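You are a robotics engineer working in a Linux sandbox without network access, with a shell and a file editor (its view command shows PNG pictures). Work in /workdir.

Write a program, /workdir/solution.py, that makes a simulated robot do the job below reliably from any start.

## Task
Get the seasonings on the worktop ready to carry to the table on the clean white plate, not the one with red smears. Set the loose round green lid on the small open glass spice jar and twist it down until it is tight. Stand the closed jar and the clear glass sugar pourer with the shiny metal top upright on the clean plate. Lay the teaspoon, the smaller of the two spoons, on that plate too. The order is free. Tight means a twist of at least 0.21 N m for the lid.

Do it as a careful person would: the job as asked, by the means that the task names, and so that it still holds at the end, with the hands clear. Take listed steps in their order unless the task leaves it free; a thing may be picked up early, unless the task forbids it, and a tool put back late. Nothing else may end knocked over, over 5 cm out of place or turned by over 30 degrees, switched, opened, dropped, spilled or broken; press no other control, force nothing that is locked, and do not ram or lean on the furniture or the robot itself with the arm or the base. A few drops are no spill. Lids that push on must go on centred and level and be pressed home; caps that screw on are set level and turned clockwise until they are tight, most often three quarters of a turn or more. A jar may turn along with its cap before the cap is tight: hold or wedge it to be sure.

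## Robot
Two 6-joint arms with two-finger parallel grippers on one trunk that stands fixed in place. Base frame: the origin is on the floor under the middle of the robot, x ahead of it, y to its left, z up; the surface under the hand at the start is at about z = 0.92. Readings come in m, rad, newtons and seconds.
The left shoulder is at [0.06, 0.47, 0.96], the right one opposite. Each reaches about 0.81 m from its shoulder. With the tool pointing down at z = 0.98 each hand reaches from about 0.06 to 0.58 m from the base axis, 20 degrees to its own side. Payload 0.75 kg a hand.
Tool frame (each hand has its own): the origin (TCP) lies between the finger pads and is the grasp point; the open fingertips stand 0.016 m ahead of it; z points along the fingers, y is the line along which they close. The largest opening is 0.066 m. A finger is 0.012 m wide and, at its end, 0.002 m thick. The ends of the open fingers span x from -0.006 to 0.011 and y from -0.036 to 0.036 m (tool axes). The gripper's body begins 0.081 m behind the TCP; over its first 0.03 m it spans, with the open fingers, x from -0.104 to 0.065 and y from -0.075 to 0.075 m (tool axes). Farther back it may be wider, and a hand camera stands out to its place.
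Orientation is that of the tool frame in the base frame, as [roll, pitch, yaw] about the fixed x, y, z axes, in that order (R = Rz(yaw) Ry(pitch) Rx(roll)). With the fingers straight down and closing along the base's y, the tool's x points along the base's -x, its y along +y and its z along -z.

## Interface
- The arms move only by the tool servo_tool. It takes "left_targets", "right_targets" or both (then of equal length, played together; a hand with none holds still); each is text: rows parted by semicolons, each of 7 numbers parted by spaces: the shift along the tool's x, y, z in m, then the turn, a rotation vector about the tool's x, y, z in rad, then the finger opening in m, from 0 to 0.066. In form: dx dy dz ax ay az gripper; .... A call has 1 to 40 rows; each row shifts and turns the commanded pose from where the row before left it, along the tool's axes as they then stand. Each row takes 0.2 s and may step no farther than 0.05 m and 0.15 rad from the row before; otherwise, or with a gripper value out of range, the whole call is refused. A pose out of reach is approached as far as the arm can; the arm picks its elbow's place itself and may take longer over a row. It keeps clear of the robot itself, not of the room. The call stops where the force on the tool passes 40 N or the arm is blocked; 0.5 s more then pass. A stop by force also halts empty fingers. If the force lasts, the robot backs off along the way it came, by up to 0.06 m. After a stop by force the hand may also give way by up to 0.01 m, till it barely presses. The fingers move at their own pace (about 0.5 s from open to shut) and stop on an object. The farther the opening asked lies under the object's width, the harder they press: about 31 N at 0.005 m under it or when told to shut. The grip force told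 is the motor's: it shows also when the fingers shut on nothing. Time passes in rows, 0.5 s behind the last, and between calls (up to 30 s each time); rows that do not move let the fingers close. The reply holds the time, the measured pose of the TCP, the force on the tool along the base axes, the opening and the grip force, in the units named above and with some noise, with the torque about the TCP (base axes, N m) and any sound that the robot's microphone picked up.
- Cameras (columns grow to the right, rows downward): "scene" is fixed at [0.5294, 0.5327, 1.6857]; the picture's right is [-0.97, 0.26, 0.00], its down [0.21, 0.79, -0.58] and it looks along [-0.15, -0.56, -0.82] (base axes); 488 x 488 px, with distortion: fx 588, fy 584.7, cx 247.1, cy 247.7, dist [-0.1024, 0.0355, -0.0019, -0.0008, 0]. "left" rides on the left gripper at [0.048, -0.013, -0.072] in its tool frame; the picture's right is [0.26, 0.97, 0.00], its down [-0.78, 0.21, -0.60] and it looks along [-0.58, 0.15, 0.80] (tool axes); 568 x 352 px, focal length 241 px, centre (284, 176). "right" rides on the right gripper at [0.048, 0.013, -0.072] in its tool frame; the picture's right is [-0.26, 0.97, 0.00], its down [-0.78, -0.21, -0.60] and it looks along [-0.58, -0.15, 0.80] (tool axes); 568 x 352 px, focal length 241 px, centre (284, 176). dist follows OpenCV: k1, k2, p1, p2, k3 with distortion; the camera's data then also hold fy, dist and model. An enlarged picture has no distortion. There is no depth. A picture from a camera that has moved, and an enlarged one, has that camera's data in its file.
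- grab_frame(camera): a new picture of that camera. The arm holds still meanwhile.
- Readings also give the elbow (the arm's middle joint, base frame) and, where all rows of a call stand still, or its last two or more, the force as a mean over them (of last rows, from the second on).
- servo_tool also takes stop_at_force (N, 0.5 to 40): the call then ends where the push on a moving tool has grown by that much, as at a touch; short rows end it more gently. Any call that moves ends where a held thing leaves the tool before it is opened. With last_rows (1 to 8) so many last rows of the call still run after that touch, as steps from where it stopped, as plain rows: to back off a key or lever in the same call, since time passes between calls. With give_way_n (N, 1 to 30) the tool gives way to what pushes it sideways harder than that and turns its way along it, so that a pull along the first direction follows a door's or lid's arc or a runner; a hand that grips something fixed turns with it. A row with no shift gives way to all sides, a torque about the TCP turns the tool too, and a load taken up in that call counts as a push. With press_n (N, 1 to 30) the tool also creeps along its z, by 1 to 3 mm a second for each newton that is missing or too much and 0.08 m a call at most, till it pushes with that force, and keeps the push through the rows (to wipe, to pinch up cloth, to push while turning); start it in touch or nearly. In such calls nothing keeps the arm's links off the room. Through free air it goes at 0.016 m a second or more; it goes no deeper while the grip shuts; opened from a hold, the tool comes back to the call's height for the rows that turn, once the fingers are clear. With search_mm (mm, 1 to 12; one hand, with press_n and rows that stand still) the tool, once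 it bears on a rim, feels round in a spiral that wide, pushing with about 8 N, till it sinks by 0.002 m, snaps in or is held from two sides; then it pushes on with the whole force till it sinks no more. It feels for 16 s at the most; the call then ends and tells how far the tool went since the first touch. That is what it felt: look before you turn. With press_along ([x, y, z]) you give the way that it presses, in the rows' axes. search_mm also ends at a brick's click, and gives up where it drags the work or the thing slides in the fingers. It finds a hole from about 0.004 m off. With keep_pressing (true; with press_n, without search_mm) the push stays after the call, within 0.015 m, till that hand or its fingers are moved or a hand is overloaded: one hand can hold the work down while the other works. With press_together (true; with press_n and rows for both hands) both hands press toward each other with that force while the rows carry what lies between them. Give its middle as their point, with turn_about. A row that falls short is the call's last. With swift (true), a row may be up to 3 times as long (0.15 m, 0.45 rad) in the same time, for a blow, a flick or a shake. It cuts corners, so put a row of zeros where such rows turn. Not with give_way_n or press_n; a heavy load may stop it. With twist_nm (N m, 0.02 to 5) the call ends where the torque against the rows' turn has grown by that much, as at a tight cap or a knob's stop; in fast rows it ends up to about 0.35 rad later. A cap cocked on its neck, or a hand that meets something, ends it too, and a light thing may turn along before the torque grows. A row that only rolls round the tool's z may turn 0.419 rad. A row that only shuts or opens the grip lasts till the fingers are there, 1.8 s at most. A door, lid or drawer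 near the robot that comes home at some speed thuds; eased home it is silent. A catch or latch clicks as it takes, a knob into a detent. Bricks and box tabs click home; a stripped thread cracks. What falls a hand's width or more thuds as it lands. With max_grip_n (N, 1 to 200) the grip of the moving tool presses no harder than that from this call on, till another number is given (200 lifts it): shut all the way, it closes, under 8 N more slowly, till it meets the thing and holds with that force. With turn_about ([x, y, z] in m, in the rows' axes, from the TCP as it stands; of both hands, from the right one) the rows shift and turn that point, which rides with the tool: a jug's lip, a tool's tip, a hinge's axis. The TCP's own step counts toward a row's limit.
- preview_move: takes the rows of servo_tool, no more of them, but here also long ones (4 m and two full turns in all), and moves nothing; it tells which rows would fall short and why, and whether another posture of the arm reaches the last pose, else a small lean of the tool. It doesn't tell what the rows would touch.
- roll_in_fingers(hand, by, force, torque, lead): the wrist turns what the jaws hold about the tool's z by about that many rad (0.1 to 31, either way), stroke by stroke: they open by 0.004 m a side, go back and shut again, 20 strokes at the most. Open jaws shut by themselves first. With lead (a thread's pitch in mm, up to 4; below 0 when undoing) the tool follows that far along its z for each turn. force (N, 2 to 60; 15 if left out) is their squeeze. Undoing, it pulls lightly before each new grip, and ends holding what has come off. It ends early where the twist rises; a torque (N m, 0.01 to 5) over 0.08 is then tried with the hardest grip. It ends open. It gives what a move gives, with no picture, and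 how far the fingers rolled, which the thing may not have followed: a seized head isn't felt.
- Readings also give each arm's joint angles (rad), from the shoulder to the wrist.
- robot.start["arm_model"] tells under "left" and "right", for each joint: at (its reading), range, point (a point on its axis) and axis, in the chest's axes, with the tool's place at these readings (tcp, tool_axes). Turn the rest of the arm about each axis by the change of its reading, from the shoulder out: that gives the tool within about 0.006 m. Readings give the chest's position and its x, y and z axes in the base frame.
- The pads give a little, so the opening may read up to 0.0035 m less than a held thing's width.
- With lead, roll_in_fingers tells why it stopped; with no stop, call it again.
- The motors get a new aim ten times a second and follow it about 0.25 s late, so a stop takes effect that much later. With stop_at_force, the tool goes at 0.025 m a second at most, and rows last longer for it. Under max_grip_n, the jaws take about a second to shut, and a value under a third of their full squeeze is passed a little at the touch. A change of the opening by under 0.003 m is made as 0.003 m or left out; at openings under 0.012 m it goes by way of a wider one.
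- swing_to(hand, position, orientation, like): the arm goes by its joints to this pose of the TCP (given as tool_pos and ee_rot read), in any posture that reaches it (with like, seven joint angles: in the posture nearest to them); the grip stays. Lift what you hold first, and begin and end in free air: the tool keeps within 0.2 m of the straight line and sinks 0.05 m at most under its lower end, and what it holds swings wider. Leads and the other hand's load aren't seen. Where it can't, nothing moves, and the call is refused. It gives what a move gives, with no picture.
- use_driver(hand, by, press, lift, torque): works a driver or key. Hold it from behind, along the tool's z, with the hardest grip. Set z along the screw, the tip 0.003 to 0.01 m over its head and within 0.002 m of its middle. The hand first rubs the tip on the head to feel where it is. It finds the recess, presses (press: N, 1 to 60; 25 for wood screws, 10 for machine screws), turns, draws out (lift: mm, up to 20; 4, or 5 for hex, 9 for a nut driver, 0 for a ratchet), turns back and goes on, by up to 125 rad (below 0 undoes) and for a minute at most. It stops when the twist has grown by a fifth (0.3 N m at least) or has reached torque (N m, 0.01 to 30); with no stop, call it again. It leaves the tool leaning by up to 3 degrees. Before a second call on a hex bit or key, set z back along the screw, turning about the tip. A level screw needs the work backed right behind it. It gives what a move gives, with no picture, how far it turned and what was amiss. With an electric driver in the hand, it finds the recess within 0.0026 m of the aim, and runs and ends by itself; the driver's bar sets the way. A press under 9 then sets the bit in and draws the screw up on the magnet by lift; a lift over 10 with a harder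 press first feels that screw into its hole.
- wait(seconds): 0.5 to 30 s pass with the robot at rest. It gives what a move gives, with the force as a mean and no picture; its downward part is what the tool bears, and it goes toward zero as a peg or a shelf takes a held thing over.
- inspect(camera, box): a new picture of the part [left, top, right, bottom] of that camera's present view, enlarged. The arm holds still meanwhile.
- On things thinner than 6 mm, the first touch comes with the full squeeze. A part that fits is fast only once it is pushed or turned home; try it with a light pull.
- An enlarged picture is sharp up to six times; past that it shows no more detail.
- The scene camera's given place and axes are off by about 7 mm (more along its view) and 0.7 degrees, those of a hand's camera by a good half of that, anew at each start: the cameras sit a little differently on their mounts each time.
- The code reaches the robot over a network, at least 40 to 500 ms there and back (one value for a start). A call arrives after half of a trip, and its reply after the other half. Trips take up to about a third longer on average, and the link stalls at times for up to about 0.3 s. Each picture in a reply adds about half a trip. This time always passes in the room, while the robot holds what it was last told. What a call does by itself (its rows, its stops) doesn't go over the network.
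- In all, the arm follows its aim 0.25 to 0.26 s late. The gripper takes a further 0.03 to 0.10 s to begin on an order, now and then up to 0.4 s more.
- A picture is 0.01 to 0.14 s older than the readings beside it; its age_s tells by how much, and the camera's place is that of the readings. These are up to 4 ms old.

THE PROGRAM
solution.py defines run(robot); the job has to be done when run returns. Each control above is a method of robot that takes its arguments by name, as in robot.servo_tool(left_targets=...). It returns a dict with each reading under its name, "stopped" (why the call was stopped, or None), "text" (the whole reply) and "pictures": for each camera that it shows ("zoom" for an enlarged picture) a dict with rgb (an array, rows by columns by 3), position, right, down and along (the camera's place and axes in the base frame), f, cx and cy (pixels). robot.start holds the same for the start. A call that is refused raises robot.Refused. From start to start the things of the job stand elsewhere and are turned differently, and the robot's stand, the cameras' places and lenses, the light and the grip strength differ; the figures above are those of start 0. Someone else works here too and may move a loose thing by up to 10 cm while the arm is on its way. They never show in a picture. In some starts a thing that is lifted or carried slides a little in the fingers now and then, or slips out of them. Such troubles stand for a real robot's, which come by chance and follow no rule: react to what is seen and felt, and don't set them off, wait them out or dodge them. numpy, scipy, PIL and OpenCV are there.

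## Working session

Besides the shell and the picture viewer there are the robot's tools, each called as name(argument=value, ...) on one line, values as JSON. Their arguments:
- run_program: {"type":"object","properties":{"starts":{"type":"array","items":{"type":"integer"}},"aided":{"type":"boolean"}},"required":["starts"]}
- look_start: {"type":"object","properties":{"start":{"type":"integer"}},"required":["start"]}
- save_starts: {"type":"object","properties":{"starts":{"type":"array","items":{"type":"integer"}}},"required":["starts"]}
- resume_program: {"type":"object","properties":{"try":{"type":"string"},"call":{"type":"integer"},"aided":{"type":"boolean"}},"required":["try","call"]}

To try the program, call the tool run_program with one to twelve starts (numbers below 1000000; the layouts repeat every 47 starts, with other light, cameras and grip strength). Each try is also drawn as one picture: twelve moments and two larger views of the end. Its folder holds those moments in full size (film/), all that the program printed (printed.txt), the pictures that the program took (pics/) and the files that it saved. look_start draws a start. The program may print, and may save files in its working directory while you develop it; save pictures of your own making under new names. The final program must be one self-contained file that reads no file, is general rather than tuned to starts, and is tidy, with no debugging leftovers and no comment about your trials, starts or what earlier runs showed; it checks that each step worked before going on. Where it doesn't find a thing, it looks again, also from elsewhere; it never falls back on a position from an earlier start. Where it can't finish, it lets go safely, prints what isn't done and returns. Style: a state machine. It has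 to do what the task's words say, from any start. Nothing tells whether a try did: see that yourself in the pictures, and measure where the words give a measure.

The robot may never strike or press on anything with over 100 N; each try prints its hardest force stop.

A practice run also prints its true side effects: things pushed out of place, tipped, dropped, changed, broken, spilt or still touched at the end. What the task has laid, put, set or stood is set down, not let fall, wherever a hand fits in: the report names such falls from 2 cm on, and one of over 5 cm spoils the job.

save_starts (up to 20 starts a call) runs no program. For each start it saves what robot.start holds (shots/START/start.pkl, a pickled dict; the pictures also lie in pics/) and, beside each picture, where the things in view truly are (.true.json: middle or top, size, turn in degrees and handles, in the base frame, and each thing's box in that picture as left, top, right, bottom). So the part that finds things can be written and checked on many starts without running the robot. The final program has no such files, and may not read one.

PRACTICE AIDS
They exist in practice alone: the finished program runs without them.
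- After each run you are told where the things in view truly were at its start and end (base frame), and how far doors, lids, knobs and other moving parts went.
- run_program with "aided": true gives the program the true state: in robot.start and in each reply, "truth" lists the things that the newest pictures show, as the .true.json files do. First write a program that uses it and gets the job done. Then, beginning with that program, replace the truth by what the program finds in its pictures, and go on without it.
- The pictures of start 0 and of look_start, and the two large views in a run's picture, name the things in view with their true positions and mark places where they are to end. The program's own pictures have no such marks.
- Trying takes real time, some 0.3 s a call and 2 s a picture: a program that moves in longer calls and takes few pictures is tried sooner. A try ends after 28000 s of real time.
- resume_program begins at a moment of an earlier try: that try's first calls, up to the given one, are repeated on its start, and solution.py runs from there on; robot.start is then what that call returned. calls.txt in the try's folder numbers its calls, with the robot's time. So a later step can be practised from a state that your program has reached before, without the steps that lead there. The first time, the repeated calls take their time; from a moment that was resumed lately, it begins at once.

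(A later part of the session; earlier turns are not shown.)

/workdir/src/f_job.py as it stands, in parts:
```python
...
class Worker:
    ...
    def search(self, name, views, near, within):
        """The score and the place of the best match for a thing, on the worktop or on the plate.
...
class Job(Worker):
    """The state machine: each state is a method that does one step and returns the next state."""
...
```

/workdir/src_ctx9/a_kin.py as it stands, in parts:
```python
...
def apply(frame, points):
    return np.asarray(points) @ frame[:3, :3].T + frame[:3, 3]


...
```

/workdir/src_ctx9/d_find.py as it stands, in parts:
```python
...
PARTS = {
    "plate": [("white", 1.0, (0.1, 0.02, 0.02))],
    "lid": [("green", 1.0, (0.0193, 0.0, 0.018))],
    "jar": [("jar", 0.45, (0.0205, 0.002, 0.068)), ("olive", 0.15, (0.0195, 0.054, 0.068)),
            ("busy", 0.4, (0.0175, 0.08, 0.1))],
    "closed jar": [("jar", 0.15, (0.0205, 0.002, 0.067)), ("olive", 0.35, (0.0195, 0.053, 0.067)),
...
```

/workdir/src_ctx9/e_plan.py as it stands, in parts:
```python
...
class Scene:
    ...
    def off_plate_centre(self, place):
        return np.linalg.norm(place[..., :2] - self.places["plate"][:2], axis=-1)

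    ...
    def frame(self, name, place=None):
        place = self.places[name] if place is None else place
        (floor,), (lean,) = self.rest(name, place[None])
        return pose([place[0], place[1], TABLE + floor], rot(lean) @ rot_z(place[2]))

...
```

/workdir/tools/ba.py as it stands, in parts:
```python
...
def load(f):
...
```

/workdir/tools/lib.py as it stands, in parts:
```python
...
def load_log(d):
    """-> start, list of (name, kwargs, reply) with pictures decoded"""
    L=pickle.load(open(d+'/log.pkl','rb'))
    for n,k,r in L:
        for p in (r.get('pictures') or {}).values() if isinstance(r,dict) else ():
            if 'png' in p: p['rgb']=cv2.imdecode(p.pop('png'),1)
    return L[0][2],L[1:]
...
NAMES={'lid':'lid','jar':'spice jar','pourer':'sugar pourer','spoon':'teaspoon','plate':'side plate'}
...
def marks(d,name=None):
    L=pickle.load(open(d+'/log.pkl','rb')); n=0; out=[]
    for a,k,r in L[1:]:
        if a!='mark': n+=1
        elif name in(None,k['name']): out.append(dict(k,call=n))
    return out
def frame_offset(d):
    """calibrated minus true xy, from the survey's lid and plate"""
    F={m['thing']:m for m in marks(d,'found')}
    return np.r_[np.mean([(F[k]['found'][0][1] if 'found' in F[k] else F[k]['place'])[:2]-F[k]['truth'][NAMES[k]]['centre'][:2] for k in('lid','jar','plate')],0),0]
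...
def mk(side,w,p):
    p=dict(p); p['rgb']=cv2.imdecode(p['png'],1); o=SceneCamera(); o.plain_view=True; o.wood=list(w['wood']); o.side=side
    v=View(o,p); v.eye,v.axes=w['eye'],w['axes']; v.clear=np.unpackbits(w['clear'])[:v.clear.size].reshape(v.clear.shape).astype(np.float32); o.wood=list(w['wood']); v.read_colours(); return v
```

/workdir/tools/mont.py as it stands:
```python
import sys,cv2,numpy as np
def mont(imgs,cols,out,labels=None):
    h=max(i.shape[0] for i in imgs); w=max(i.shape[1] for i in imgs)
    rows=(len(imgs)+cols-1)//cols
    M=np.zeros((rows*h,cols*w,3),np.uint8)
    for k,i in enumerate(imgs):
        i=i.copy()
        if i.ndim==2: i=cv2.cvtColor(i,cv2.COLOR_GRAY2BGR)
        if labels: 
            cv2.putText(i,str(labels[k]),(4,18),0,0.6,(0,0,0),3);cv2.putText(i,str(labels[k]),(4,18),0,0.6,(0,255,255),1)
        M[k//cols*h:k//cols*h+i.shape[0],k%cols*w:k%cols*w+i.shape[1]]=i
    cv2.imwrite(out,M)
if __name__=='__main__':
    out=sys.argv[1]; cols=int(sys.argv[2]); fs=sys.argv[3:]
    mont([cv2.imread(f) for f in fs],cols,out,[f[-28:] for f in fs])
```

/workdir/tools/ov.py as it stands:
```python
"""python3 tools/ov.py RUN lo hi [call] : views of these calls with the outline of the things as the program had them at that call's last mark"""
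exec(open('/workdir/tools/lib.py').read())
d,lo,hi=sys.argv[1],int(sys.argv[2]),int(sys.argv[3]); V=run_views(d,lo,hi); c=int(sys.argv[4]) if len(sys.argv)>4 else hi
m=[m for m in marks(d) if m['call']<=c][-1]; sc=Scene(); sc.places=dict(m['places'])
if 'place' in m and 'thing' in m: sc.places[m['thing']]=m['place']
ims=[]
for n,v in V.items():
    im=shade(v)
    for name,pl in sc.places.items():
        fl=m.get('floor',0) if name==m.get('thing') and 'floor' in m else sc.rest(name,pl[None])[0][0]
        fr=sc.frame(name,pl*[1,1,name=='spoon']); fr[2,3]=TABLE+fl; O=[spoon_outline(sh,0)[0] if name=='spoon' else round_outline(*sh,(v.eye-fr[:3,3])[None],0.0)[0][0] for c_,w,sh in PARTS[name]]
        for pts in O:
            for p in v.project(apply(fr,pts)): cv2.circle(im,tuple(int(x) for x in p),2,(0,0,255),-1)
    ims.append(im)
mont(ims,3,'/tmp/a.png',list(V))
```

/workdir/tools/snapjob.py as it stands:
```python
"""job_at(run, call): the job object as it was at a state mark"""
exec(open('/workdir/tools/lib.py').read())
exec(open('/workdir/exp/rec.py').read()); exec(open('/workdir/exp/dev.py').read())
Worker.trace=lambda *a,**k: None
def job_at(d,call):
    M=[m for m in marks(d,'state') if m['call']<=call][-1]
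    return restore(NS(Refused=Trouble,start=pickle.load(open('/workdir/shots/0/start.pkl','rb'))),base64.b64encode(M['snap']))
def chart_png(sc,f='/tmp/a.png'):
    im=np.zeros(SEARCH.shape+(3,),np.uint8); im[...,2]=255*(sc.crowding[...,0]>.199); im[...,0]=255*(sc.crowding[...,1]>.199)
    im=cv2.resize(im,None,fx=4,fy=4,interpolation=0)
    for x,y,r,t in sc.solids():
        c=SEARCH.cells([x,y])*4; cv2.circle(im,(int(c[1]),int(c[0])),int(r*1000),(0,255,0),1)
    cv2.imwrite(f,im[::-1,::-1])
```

```bash
cd /workdir; python3 tools/sum.py runs/035* | cut -c1-260; python3 tools/tr.py runs/035_start124 40 160 | cut -c1-200 | head -40; cat src/b_arm.py
```

```text
035_start119 spo:r4 spo:l1 jar:r1 f110 sank1 f87 T1.7:13 f87 T3.4:18 f86 T4.8:50 jar:l3 pou:l3 | tilts [23, 0, 0, 0] lid-jar 45
035_start123 spo:l1 jar:r2 f104 sank1 refused@126 refused@127 f89 T1.7:12 f89 T3.5:12 f88 T4.7:45 jar:l3 pou:l3 down+5@252 | tilts [3, 0, 0, 0] lid-jar 45
035_start124 spo:r2 spo:l1 RECOVER@82 spo:l1 jar:r3 f108 sank12 refused@188 f87 T1.7:9 f86 T3.4:10 f86 T5.1:8 f86 T5.8:49 jar:l4 pou:l3 | tilts [28, 0, 0, 0] lid-jar 45
035_start125 spo:l2 jar:r1 f110 sank12 refused@124 f86 T1.7:12 f86 T3.5:11 f87 T4.8:51 jar:l2 pou:l4 again pou@273 0.36/11 again pou@315 0.36/11 | tilts [3, 0, 0, 0] lid-jar 45
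035_start126 spo:l1 jar:r1 f108 sank11 f87 T1.7:14 f86 T3.5:11 f87 T4.7:50 jar:l2 pou:l2 again pou@271 0.47/6 | tilts [5, 0, 0, 0] lid-jar 45
035_start25 spo:r4 spo:l1 jar:r1 f107 sank1 f88 T1.7:13 f87 T3.4:14 f86 T4.8:50 jar:l3 pou:l2 | tilts [2, 0, 0, 0] lid-jar 45
     rv: pla 0.92 [5. 0.], jar 0.47 [5. 1.], pou 0.73 [ 5. -0.], lid 0.89 [5. 0.], spo 0.84 [ 6. -0.]
46 93s surveyed ok=True
46 93s state lay_spoon
46 93s plan spoon cost=5.0 None goal=None None
46 93s plan spoon cost=2.417 right goal=[310. -25. 120.] p0.00
55 139s at grasp spoon miss=[-0.2 -0.4  0.8 -0.  -0.2 -0.2] err=[ 0.8 -0.6]
56 140s shut spoon width=5.3 miss=[-0.2 -0.1 -0.4  0.1 -0.1 -0.1]
57 145s carried spoon width=5.3 miss=[-0.3 -0.1  1.5  0.  -0.1  0.5]
65 155s down spoon width=5.3 miss=[ 0.4 -0.  -0.3 -0.  -0.  -0.2]
67 159s placed spoon goal=[310. -25. 120.] z7 tilt 0
67 159s state look_again
72 166s again spoon score=0.923 shift=[  0.   -0.3 -14. ] err=[ 0.8 -0.6] z7 tilt 0
72 166s state lay_spoon
72 166s plan spoon cost=0.746 left goal=[297. 191. 101.] p0.25
     rv: jar 0.34/0.8
81 182s at grasp spoon miss=[-0.  -0.1  0.8 -0.2 -0.2 -0. ] err=[ 2.8 61.4]
82 184s shut spoon width=0.0 miss=[-0.1  0.3  0.2 -0.1 -0.2 -0. ]
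82 184s trouble 
82 184s state recover
89 195s state look_again
92 195s again plate score=0.854 shift=[ 0.4 -0.6  0. ] err=[ 0.4 -0.5] z10 tilt 0
95 195s again jar score=0.57 shift=[-0.8 -1.1  0. ] err=[-0.5 -0.4] z50 tilt 0
98 195s again pourer score=0.859 shift=[0.5 0.3 0. ] err=[ 0.3 -0.3] z67 tilt 0
101 195s again lid score=0.943 shift=[ 0.6 -0.3  0. ] err=[-0.1 -0.3] z9 tilt 0
104 195s again spoon score=0.869 shift=[ -2.3 -62.7 117.6] err=[ 0.5 -1.3] z7 tilt 13
104 195s state lay_spoon
104 195s plan spoon cost=1.354 left goal=[298. 190. 101.] p0.50
114 222s at grasp spoon miss=[ 0.1 -0.8 -0.7 -0.5 -0.1 -0.1] err=[ 0.5 -1.3]
115 224s shut spoon width=5.3 miss=[ 1.6  0.3 -0.7 -0.2 -0.3 -0.1]
116 232s carried spoon width=5.3 miss=[-0.2  1.1 -0.   0.4 -0.4 -0.2]
122 239s down spoon width=5.3 miss=[ 0.9  0.1 -1.9  0.1 -0.3 -0.3]
124 243s placed spoon goal=[298. 190. 101.] z16 tilt 28
124 243s state look_again
129 249s again spoon score=0.688 shift=[  8.5   2.2 -68. ] err=[-0.2 -0.6] z16 tilt 28
129 249s state ready_jar
129 249s plan jar cost=2.543 right goal=[ 360. -125.   49.] p0.50
139 268s at grasp jar miss=[-0.3 -0.4  0.4  0.1 -0.1  0.1] err=[-0.5 -0.4]
140 270s shut jar width=42.1 miss=[-0.1 -0.4 -0.   0.  -0.1  0.2]
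144 275s slide jar slide=0.0 best=0.624 none=0.624
144 275s carried jar width=42.1 miss=[-1.7 -0.3 -0.5 -0.3 -0.1 -0.1]
# ---------------------------------------------------------------- arms

# What calibration finds for an arm: joint offsets, shift and turn of the camera on its mount,
# shift of the fingers on the wrist, shift and tilt of the arm's foot.
ERROR_SPREAD = np.array([0.012] * 3 + [0.045] * 3 + [0.004] * 3 + [0.005] * 3 + [0.001] * 3
                        + [0.004, 0.004, 0.002, 0.003, 0.003])
# How far a joint's command runs ahead of it when it turns forward and backward: a part from
# friction alone (rad) and a part that grows with the weight it bears (rad per N m).
LAG_FORWARD = np.array([[0.002, 0.006, 0.006, 0, 0.001, 0], [0, -0.0019, -0.0008, 0, -0.007, 0]])
LAG_BACKWARD = np.array([[-0.002, -0.016, 0.0, 0, -0.007, 0], [0, -0.0042, -0.0022, 0, -0.009, 0]])
LEAST_TURN = np.array([0.001, 0.004, 0.001, 0, 0.001, 0])
# The hand behind its fingers as boxes in tool axes: finger rail, camera, housing, wrist.
HAND_BOXES = [((-0.03, 0.03), (-0.075, 0.075), (-0.111, -0.07)), ((0.02, 0.066), (-0.035, 0.035), (-0.1, -0.058)),
              ((-0.104, -0.03), (-0.03, 0.03), (-0.135, -0.085)), ((-0.035, 0.035), (-0.04, 0.04), (-0.24, -0.111))]
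HAND_CORNERS = np.array([(0, 0.033, 0.016), (0, -0.033, 0.016)] + [c for b in HAND_BOXES for c in itertools.product(*b)])
FINGER_HULL = np.array([[0.01, 0, 0.016], [-0.001, 0, 0.016], [0.01, 0.002, 0.016], [0.029, 0, -0.042],
                        [0.029, 0.015, -0.042], [0.024, 0.035, -0.046], [-0.016, 0, -0.065], [-0.012, 0.06, -0.055]])


class SceneCamera:
    """The fixed camera, treated like one on a hand that never moves."""

    side, joints, width = "scene", None, 0.0
    spread = np.array([1e-6] * 6 + [0.008] * 3 + [0.012] * 3 + [1e-6] * 8)

    def __init__(self):
        self.errors = np.zeros(len(self.spread))
        self.wood, self.plain_view, self.trusted = [0.44, -0.04, 5.0], None, True

    @staticmethod
    def tool_at(joints, errors=None):
        return np.eye(4)


class Arm:
    """One arm, steered in true poses: it allows for its own errors and for the friction in its joints."""

    spread = ERROR_SPREAD

    def __init__(self, robot, side):
        self.robot, self.side = robot, side
        self.errors = np.zeros(len(ERROR_SPREAD))
        self.grip, self.load = OPEN, 0.0
        self.wood, self.plain_view = [0.44, -0.04, 5.0], None
        self.note(robot.start)
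        self.aim, self.adrift = self.joints, True

    def note(self, reply):
        self.reply = reply
        self.width = reply[self.side + "_gripper_width"]
        q = np.delete(reply[self.side + "_joint angles"], 2) * ([-1, 1, 1, -1, 1, -1] if self.side == "left" else 1)
        slopes = jacobian(lambda x: forward(self.side, x), q)[:3]
        self.joints = q + np.linalg.pinv(slopes) @ (reply[self.side + "_tool_pos"] - forward(self.side, q)[:3, 3])

    def foot(self, errors):
        tilt = rot([errors[18], errors[19], 0])
        return pose(errors[15:18] + SHOULDER[self.side] - tilt @ SHOULDER[self.side], tilt)

    def tool_at(self, joints, errors=None):
        errors = self.errors if errors is None else errors
        return self.foot(errors) @ forward(self.side, joints + errors[:6]) @ pose(errors[12:15])

    @property
    def tool(self):
        return self.tool_at(self.joints)

    def finger_hulls(self):
        return [apply(self.tool, (FINGER_HULL + [0, self.width / 2, 0]) * [1, side, 1]) for side in (-1, 1)]

    def body_hulls(self):
        """Corners of the hand's parts, the forearm and the upper arm."""
        cube = 0.04 * np.array(list(itertools.product((-1, 1), repeat=3)))
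        wrist, elbow = apply(self.tool, [0, 0, -HAND]), np.array(self.reply[self.side + "_elbow"])
        return ([apply(self.tool, list(itertools.product(*box))) for box in HAND_BOXES]
                + [np.r_[wrist + cube, elbow + 1.5 * cube], np.r_[elbow + 1.5 * cube, SHOULDER[self.side] + 2 * cube]])

    def azimuth(self, point):
        return np.arctan2(*(point[:2] - SHOULDER[self.side][:2])[::-1])

    def reach(self, point):
        return np.linalg.norm(point[:2] - SHOULDER[self.side][:2])

    def solve(self, target, margin=0.0):
        """The joint readings at which the tool truly has this pose, or None if it is out of reach."""
        frame = np.linalg.inv(self.foot(self.errors)) @ target @ pose(-self.errors[12:15])
        q = inverse(self.side, frame)
        if q is not None and abs(q[4]) < 0.35:
            # The wrist is nearly straight: keep the hand in the arm's plane, or the forearm would flip.
            turn = wrap(self.azimuth(frame[:3, 3]) - np.arctan2(frame[1, 2], frame[0, 2]))
            q = inverse(self.side, pose(frame[:3, 3], rot_z(turn) @ frame[:3, :3])) if abs(turn) < 0.06 else None
        if q is None:
            return None
        q = q - self.errors[:6]
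        return q if np.all(q > JOINT_LOW + margin) and np.all(q < JOINT_HIGH - margin) else None

    def lag(self, q, ways):
        """How far the commands must run ahead before the joints follow, each going its way."""
        arms = np.sin([q[1] + ELBOW_SET, q[1] + q[2], q[1] + q[2] + q[4]])
        shares = arms * (np.array([6.4, 3.8, 0.7]) + 9.8 * self.load * np.array([UPPER_ARM, FOREARM, HAND]))
        torque = np.array([0, shares.sum(), shares[1:].sum(), 0, shares[2], 0])
        return np.where(ways > 0, LAG_FORWARD[0] + LAG_FORWARD[1] * torque, LAG_BACKWARD[0] + LAG_BACKWARD[1] * torque)

    def send(self, aims):
        """Plays joint commands as rows of servo_tool; tells whether all of them ran."""
        rows, frame = [], forward(self.side, self.aim)
        for a, b in zip([self.aim] + aims, aims):
            step = difference(forward(self.side, b), forward(self.side, a))
            parts = int(max(np.linalg.norm(step[:3]) / 0.046, np.linalg.norm(step[3:]) / 0.142)) + 1
            for k in range(1, parts + 1):
                target = forward(self.side, a + (b - a) * k / parts)
                row = np.linalg.inv(frame) @ target
                rows.append(" ".join(f"{v:.6f}" for v in (*row[:3, 3], *rotvec(row[:3, :3]), self.grip)))
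                frame = target
        self.aim = aims[-1]
        for k in range(0, len(rows), 40):
            self.note(self.robot.servo_tool(**{self.side + "_targets": "; ".join(rows[k:k + 40])}))
            if self.reply["stopped"] or "out of reach" in self.reply["text"]:
                self.aim, self.adrift = self.joints, True
                return False
        return True

    def lead(self, path):
        """The commands that lead the joints along a path of readings, each ahead by its lag."""
        lead, turned, aims = self.aim - self.joints, self.joints, []
        for q in path:
            moving = abs(q - turned) >= LEAST_TURN
            lead = np.where(moving, self.lag(q, np.sign(q - turned)), lead)
            turned = np.where(moving, q, turned)
            aims.append(turned + lead)
        return aims

    def follow(self, path):
        """Follows a path of readings, taking it up again after a stop that the posture explains: the servo falls
        short at a straight wrist, and friction reads as a large force at a straight elbow."""
        for _ in range(6):
            if self.send(self.lead(path)):
                return True
            if self.reply["stopped"] and not ("force" in self.reply["stopped"] and self.joints[2] < 0.9):
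                break
            self.anchor()
            path = path[np.argmin([np.linalg.norm(difference(self.tool_at(q), self.tool)) for q in path]):]
        return False

    def swing(self, target):
        """Goes to a pose joint by joint, for long ways high over the things."""
        start, end = self.joints, self.solve(target)
        step = difference(target, self.tool)
        count = max(np.linalg.norm(step[:3]) / 0.028, np.linalg.norm(step[3:]) / 0.1, abs(end - start).max() / 0.1)
        for rise in np.arange(0, 0.4, 0.04):
            path = [start + s * (end - start) - [0, rise * np.sin(np.pi * s), 0, 0, 0, 0] for s in ease(count)]
            heights = [apply(self.tool_at(q), HAND_CORNERS)[:, 2].min() for q in path]
            if min(heights) > min(heights[0], heights[-1]) - 0.008:
                break
        return self.follow(path)

    def glide(self, targets, pace):
        """Goes through poses in straight lines, by `pace` a row."""
        corners = [self.tool] + list(targets)
        steps = [difference(b, a) for a, b in zip(corners, corners[1:])]
        marks = np.cumsum([0] + [max(np.linalg.norm(s[:3]), 0.15 * np.linalg.norm(s[3:]), 1e-6) for s in steps])
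        path = []
        for s in ease(marks[-1] / pace):
            k = min(np.searchsorted(marks, s * marks[-1]), len(steps)) - 1
            part = steps[k] * (s * marks[-1] - marks[k]) / (marks[k + 1] - marks[k])
            path.append(self.solve(pose(corners[k][:3, 3] + part[:3], rot(part[3:]) @ corners[k][:3, :3]), -0.05))
        return self.follow([q for q in path if q is not None] or [self.joints])

    def settle(self, target, within=0.0013):
        """Corrects what friction has left over; the sticky shoulder is moved only if it must be."""
        weights = np.array([1 / 0.0003] * 3 + [1 / 0.005] * 3)
        for near in within * np.array([1, 1, 1.2, 1.5, 1.9, 2.3, 2.7, 3]):
            miss = difference(target, self.tool)
            if np.linalg.norm(miss[:3]) < near and np.linalg.norm(miss[3:]) < 12 * near:
                break
            slopes = jacobian(self.tool_at, self.joints) * weights[:, None]
            for shoulder in (1 / 0.01, 1e5):
                damping = np.diag([10, shoulder, 10, 50, 10, 10]) ** 2
                change = np.linalg.solve(slopes.T @ slopes + damping, slopes.T @ (miss * weights))
                if abs(change[1]) > 0.004:
                    break
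            ways = np.sign(change)
            slack = np.maximum(ways * (self.joints + self.lag(self.joints, ways) - self.aim) - LEAST_TURN / 2, 0)
            aim = self.aim + np.where(abs(change) >= LEAST_TURN, change + 0.8 * ways * slack * (LEAST_TURN > 0), 0)
            if not self.send([aim, aim]):
                break
        return np.linalg.norm(difference(target, self.tool)[:3])

    def anchor(self):
        """Ties the command to the arm's present place, if a call has left it unknown."""
        if not self.adrift:
            return
        here = forward(self.side, self.joints)
        with contextlib.suppress(self.robot.Refused):
            self.note(self.robot.swing_to(hand=self.side, position=here[:3, 3].tolist(),
                                          orientation=Rotation.from_matrix(here[:3, :3]).as_euler("xyz").tolist(),
                                          like=list(self.reply[self.side + "_joint angles"])))
            self.aim, self.adrift = self.joints if inverse(self.side, here) is None else inverse(self.side, here), False

    def roll(self, angle):
        """Turns the wrist alone; gives the torque that it then meets."""
        self.send([self.aim + [0, 0, 0, 0, 0, angle]])
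        return -self.tool[:3, 2] @ self.reply[self.side + "_torque"]

    def seek(self):
        """Presses what the hand holds down on a rim and feels round till it sinks; gives how far it sank."""
        rows = "; ".join([f"0 0 0 0 0 0 {self.grip}"] * 5)
        self.note(self.robot.servo_tool(**{self.side + "_targets": rows}, press_n=8, search_mm=5))
        self.aim, self.adrift = self.joints, True
        return -self.reply.get(f"the {self.side} tool went since the first touch", [0, 0, 0])[2]

    def set_grip(self, opening):
        self.grip = float(np.clip(opening, 0, OPEN))
        self.send([self.aim] * 2)


def ease(count):
    """Shares of a way that start and end gently, about `count` steps' worth."""
    t = np.linspace(0, 1, int(1.3 * count) + 3)[1:]
    return t - 0.8 * np.sin(2 * np.pi * t) / (2 * np.pi)
```

View /workdir/runs/035_start124/film.png

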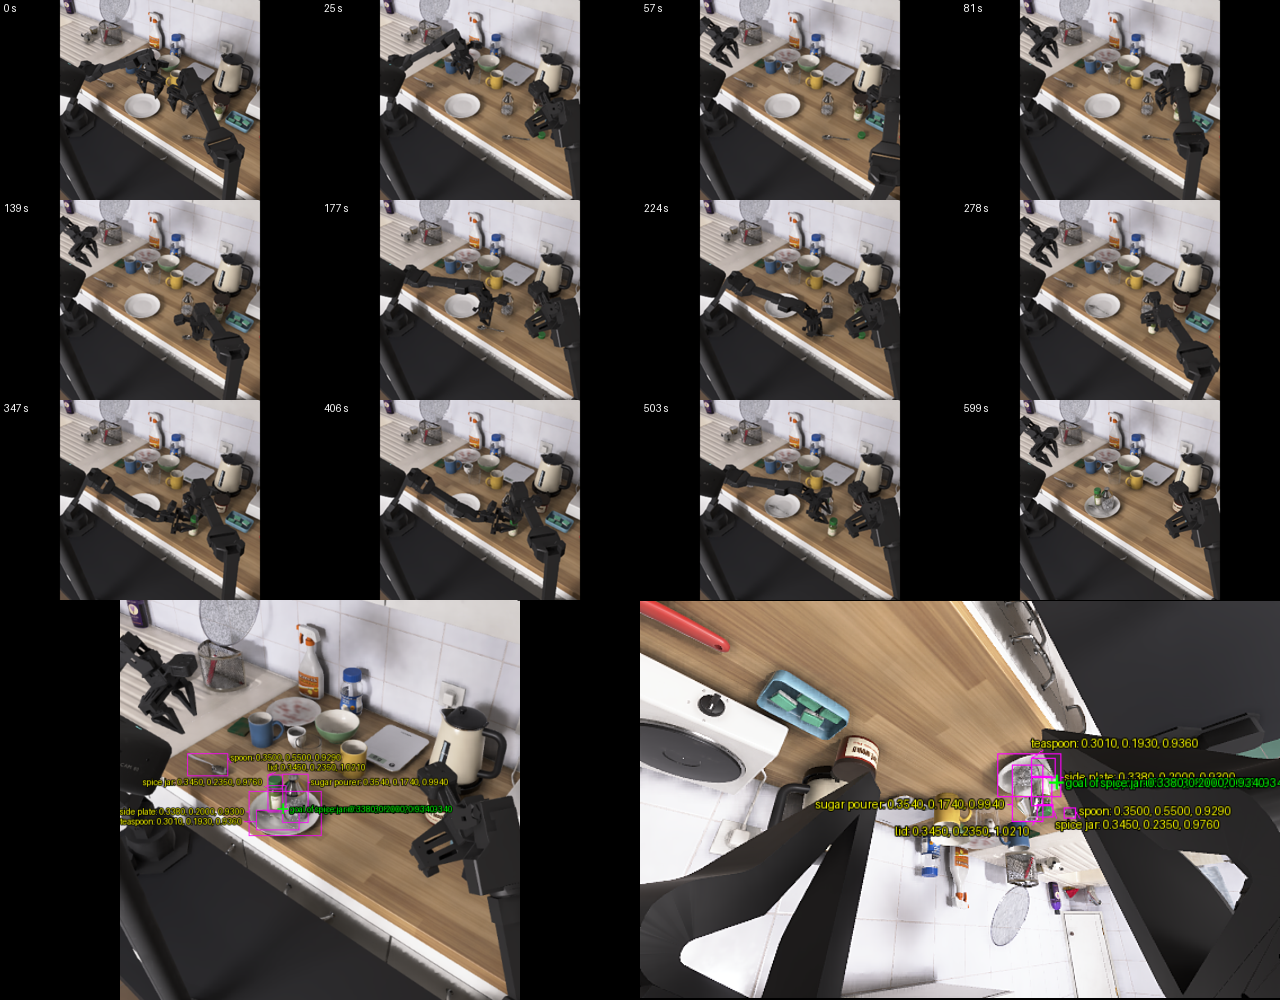

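```bash
cd /workdir && python3 - <<'EOF'
exec(open('/workdir/tools/lib.py').read())
d='runs/035_start124'
for m in marks(d):
    if 72<=m['call']<=82 and m.get('thing')=='spoon': print(m['call'],m['name'],np.round(m.get('score',0),2),np.round(m.get('seen',0),2),m['truth']['teaspoon']['centre'],m['tools'][0][:3,3])
L=load_log(d)[1]; C=[x for x in L if x[0]!='mark']
for i in range(72,82): print(i+1,C[i][0],C[i][1].get('camera'),[t['centre'] for t in C[i][2].get('truth') or [] if t['name']=='teaspoon'])
EOF
python3 tools/tr.py runs/035_start125 250 330 | cut -c1-200; python3 tools/ov.py runs/035_start125 271 273 273; cp /tmp/a.png /tmp/b.png;  python3 tools/ov.py runs/035_start124 73 80 80
```

```text
72 again 0.92 0 [0.304, -0.025, 0.927] [0.17 0.32 1.27]
72 plan 0 0 [0.304, -0.025, 0.927] [0.17 0.32 1.27]
76 review 0.94 3.33 [0.304, -0.025, 0.927] [ 0.3  -0.    1.11]
80 review 0.93 4.25 [0.304, -0.025, 0.927] [ 0.31 -0.02  1.  ]
81 at grasp 0 0 [0.302, -0.087, 0.927] [ 0.31 -0.03  0.94]
82 shut 0 0 [0.302, -0.087, 0.927] [ 0.31 -0.03  0.94]
73 servo_tool None [[0.304, -0.025, 0.927]]
74 inspect scene [[0.304, -0.025, 0.927]]
75 inspect right [[0.304, -0.025, 0.927]]
76 grab_frame left [[0.304, -0.025, 0.927]]
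77 servo_tool None [[0.304, -0.025, 0.927]]
78 inspect scene [[0.304, -0.025, 0.927]]
79 inspect right [[0.304, -0.025, 0.927]]
80 grab_frame left [[0.304, -0.025, 0.927]]
81 servo_tool None [[0.302, -0.087, 0.927]]
82 servo_tool None [[0.302, -0.087, 0.927]]
250 437s shut pourer width=25.5 miss=[ 0.1 -0.9  3.3 -0.4 -0.3  0.1]
251 443s carried pourer width=25.2 miss=[-4.8 -0.5  2.2 -0.3  0.3 -0.3]
257 450s down pourer width=25.2 miss=[-0.   1.   2.5  0.2 -0.5 -0.2]
259 454s placed pourer goal=[426. 115.  13.] z74 tilt 0
259 454s state look_again
264 461s again pourer score=0.489 shift=[-3.4 -0.3  0. ] err=[ 4.5 -3.8] z74 tilt 0
264 461s state check
267 461s again plate score=0.715 shift=[-0.7  0.5  0. ] err=[ 2.7 -1.2] z10 tilt 0
270 461s again jar score=0.691 shift=[0.1 0.  0. ] err=[ 2.9 -1.2] z56 tilt 0
273 461s again pourer score=0.357 shift=[ 5.7 -6.7  0. ] err=[ 10.2 -10.5] z74 tilt 0
315 544s again pourer score=0.357 shift=[ 5.7 -6.7  0. ] err=[ 10.2 -10.5] z74 tilt 0
318 544s again spoon score=0.508 shift=[  0.5  -1.7 -24. ] err=[ 2.6 -2.9] z18 tilt 3
```

View /tmp/a.png

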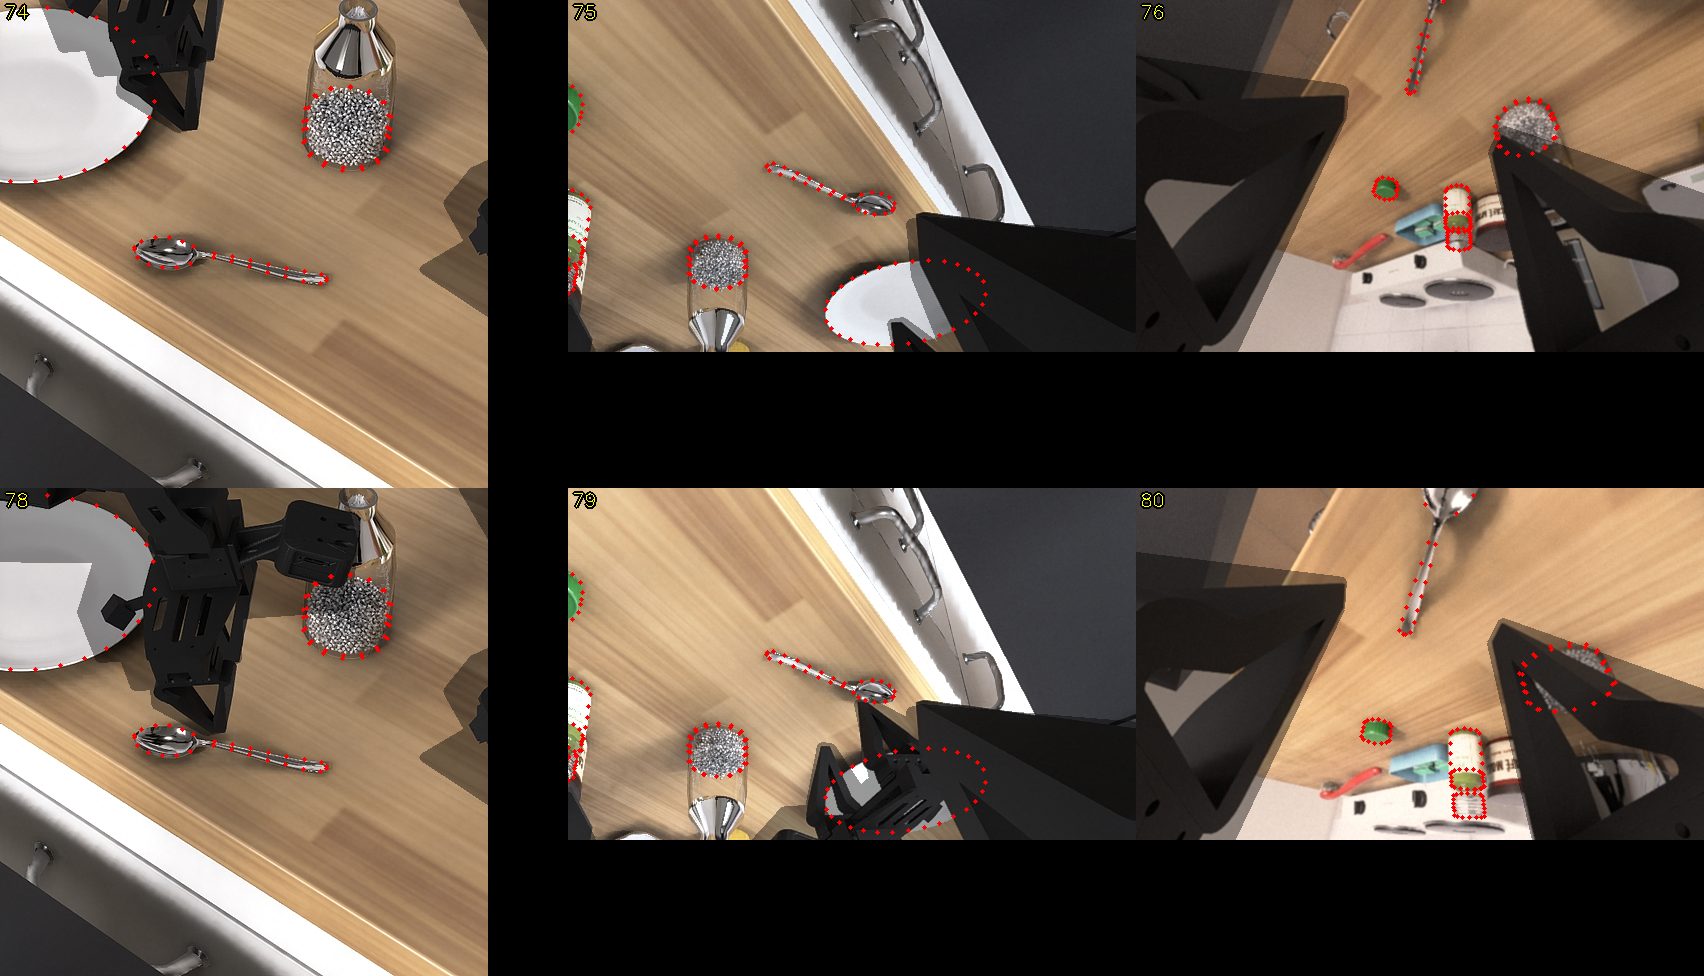

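View /tmp/b.png

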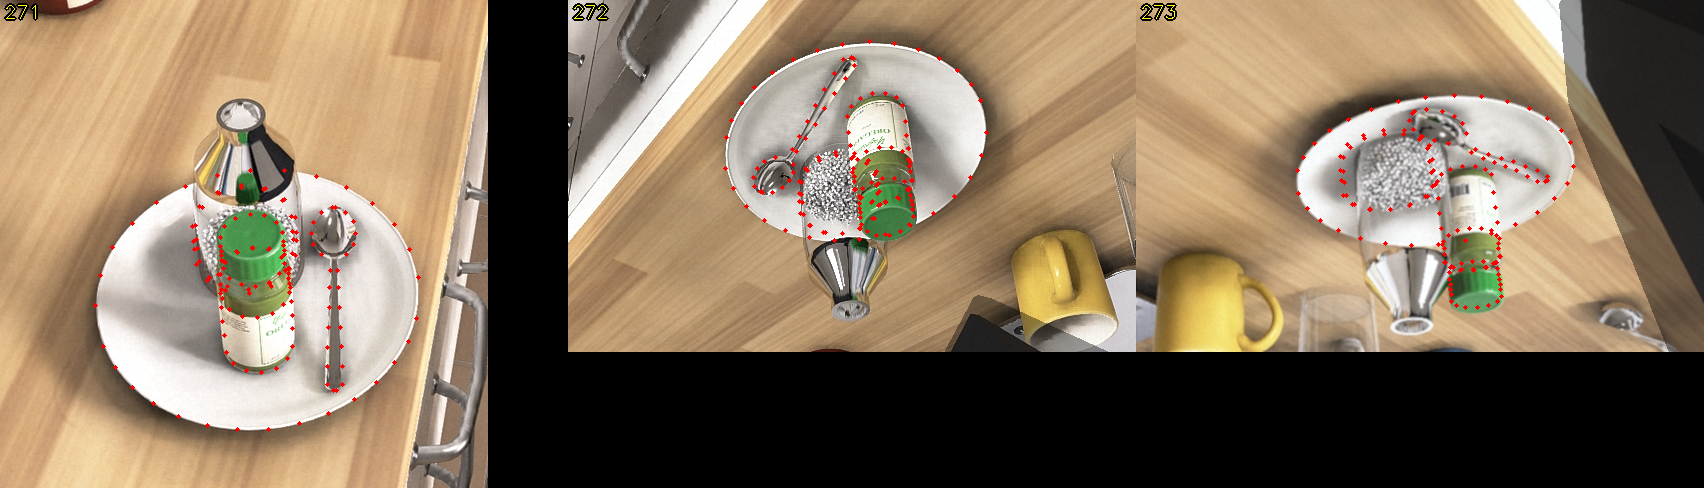

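```bash
cd /workdir && cat > tools/pou_ds.py <<'EOF'
"""dataset of the pourer's 'again' views -> /tmp/pou.pkl"""
import warnings; warnings.simplefilter('ignore')
exec(open('/workdir/tools/snapjob.py').read())
out=[]
for d in sys.argv[1:]:
    if not os.path.exists(d+'/log.pkl') or '034_start119' in d: continue
    M=marks(d)
    try: off=frame_offset(d)
    except Exception:
        continue
    last=set(); L=pickle.load(open(d+'/log.pkl','rb')); C=[x for x in L[1:] if x[0]!='mark']
    for i,m in enumerate(M):
        if m['name']=='again' and m['thing']=='pourer' and not(M[i-1]['name']=='again' and M[i-1]['thing']=='pourer'):
            t=m['truth'][NAMES['pourer']]; key=tuple(np.round(t['centre'],3))
            if t['tilt']>50 or key in last: continue
            last.add(key); j=job_at(d,m['call']); W=[(k['camera'],r['view'],list(r['pictures'].values())[0]) for n,k,r in C[m['call']-3:m['call']] if 'view' in r and n=='inspect']
            out.append(dict(run=d[5:],call=m['call'],places=dict(m['places']),capped=j.scene.capped,edge=j.scene.edge,truth=np.array(t['centre'])+off,tilt=t['tilt'],views=W))
pickle.dump(out,open('/tmp/pou.pkl','wb')); print(len(out))
EOF
python3 tools/pou_ds.py runs/02[2-9]* runs/03*
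cat > tools/pou_try.py <<'EOF'
import warnings; warnings.simplefilter('ignore')
exec(open('/workdir/tools/snapjob.py').read())
D=pickle.load(open('/tmp/pou.pkl','rb')); base=[("grey", 0.6, (0.031, 0.0025, 0.0285)), ("busy", 0.4, (0.033, 0.001, 0.0275))]
def mix(w,*parts): return [(c,s*(1-w),h) for c,s,h in base]+[(c,w/len(parts),h) for c,h in parts]
VAR=eval(open(sys.argv[1]).read()); R={k:[] for k in VAR}; on=[]
j=Job(NS(Refused=Trouble,start=pickle.load(open('/workdir/shots/0/start.pkl','rb'))))
for c in D:
    V=[mk(*w) for w in c['views']]; sc=j.scene; sc.places=dict(c['places']); sc.capped,sc.edge=c['capped'],c['edge']
    for v in V: v.colours['unwood']=1-v.colours['wood']; v.colours['steel']=np.maximum(v.colours['busy'],v.colours['grey']); v.colours['other']=np.maximum(1-v.colours['wood']-v.colours['white'],v.colours['busy'])
    on.append(sc.off_plate_centre(c['truth'])<.11)
    for k,parts in VAR.items():
        PARTS['pourer']=parts; s,p=j.search('pourer',V,c['places']['pourer'],.13)
        R[k].append((s,np.linalg.norm((apply(sc.frame('pourer',p),[0,0,.0675])-c['truth'])[:2])*1e3))
on=np.array(on)
for k,r in R.items():
    r=np.array(r)
    print('%-14s'%k,*['| n%d score %s err %s'%(m.sum(),np.percentile(r[m,0],[0,10,50]).round(2),np.percentile(r[m,1],[50,90,97,100]).round(1)) for m in(on,~on)])
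EOF
cat > /tmp/v1 <<'EOF'
{'base':base,'busy spout':mix(.25,('busy',(.0135,.12,.135))),'steel spout':mix(.25,('steel',(.0135,.12,.135))),'other spout':mix(.25,('other',(.0135,.12,.135))),'unwood spout':mix(.25,('unwood',(.0135,.12,.135)))}
EOF
cat > /tmp/v2 <<'EOF'
{'busy both':mix(.35,('busy',(.0135,.12,.135)),('busy',(.032,.1,.104))),'steel both':mix(.35,('steel',(.0135,.12,.135)),('steel',(.032,.1,.104))),'other both':mix(.35,('other',(.0135,.12,.135)),('other',(.032,.1,.104))),'other disc':mix(.25,('other',(.0135,.135,.135))),'busy disc':mix(.25,('busy',(.0135,.135,.135)))}
EOF
(python3 tools/pou_try.py /tmp/v1 > /tmp/o1 & python3 tools/pou_try.py /tmp/v2 > /tmp/o2; wait); cat /tmp/o1 /tmp/o2
```

```text
87
base           | n50 score [0.37 0.47 0.59] err [3.2 5.1 5.6 7.3] | n37 score [0.64 0.72 0.79] err [1.2 2.1 3.  3.9]
busy spout     | n50 score [0.41 0.47 0.56] err [2.6 4.4 5.3 6.7] | n37 score [0.59 0.65 0.71] err [1.1 1.9 2.3 3.1]
steel spout    | n50 score [0.41 0.46 0.58] err [2.5 3.8 5.6 6.8] | n37 score [0.56 0.64 0.69] err [1.  1.9 2.1 2.2]
other spout    | n50 score [0.39 0.45 0.56] err [2.4 3.8 5.6 7. ] | n37 score [0.56 0.62 0.67] err [1.1 1.9 2.5 2.8]
unwood spout   | n50 score [0.35 0.44 0.55] err [2.7 4.2 5.3 7.3] | n37 score [0.51 0.56 0.61] err [1.1 1.9 2.9 3.7]
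busy both      | n50 score [0.34 0.39 0.5 ] err [2.6 4.  5.5 7. ] | n37 score [0.53 0.59 0.64] err [0.9 2.1 2.4 2.7]
steel both     | n50 score [0.37 0.42 0.52] err [2.5 3.4 5.3 5.7] | n37 score [0.53 0.57 0.63] err [1.  1.9 2.1 2.1]
other both     | n50 score [0.34 0.4  0.5 ] err [2.5 4.  5.5 7. ] | n37 score [0.53 0.56 0.62] err [1.  1.9 2.2 2.4]
other disc     | n50 score [0.37 0.44 0.54] err [2.6 3.8 5.5 5.7] | n37 score [0.55 0.6  0.66] err [1.1 1.8 2.1 2.6]
busy disc      | n50 score [0.36 0.42 0.52] err [2.8 4.2 5.5 5.7] | n37 score [0.57 0.61 0.67] err [1.2 1.9 3.5 5.1]
```

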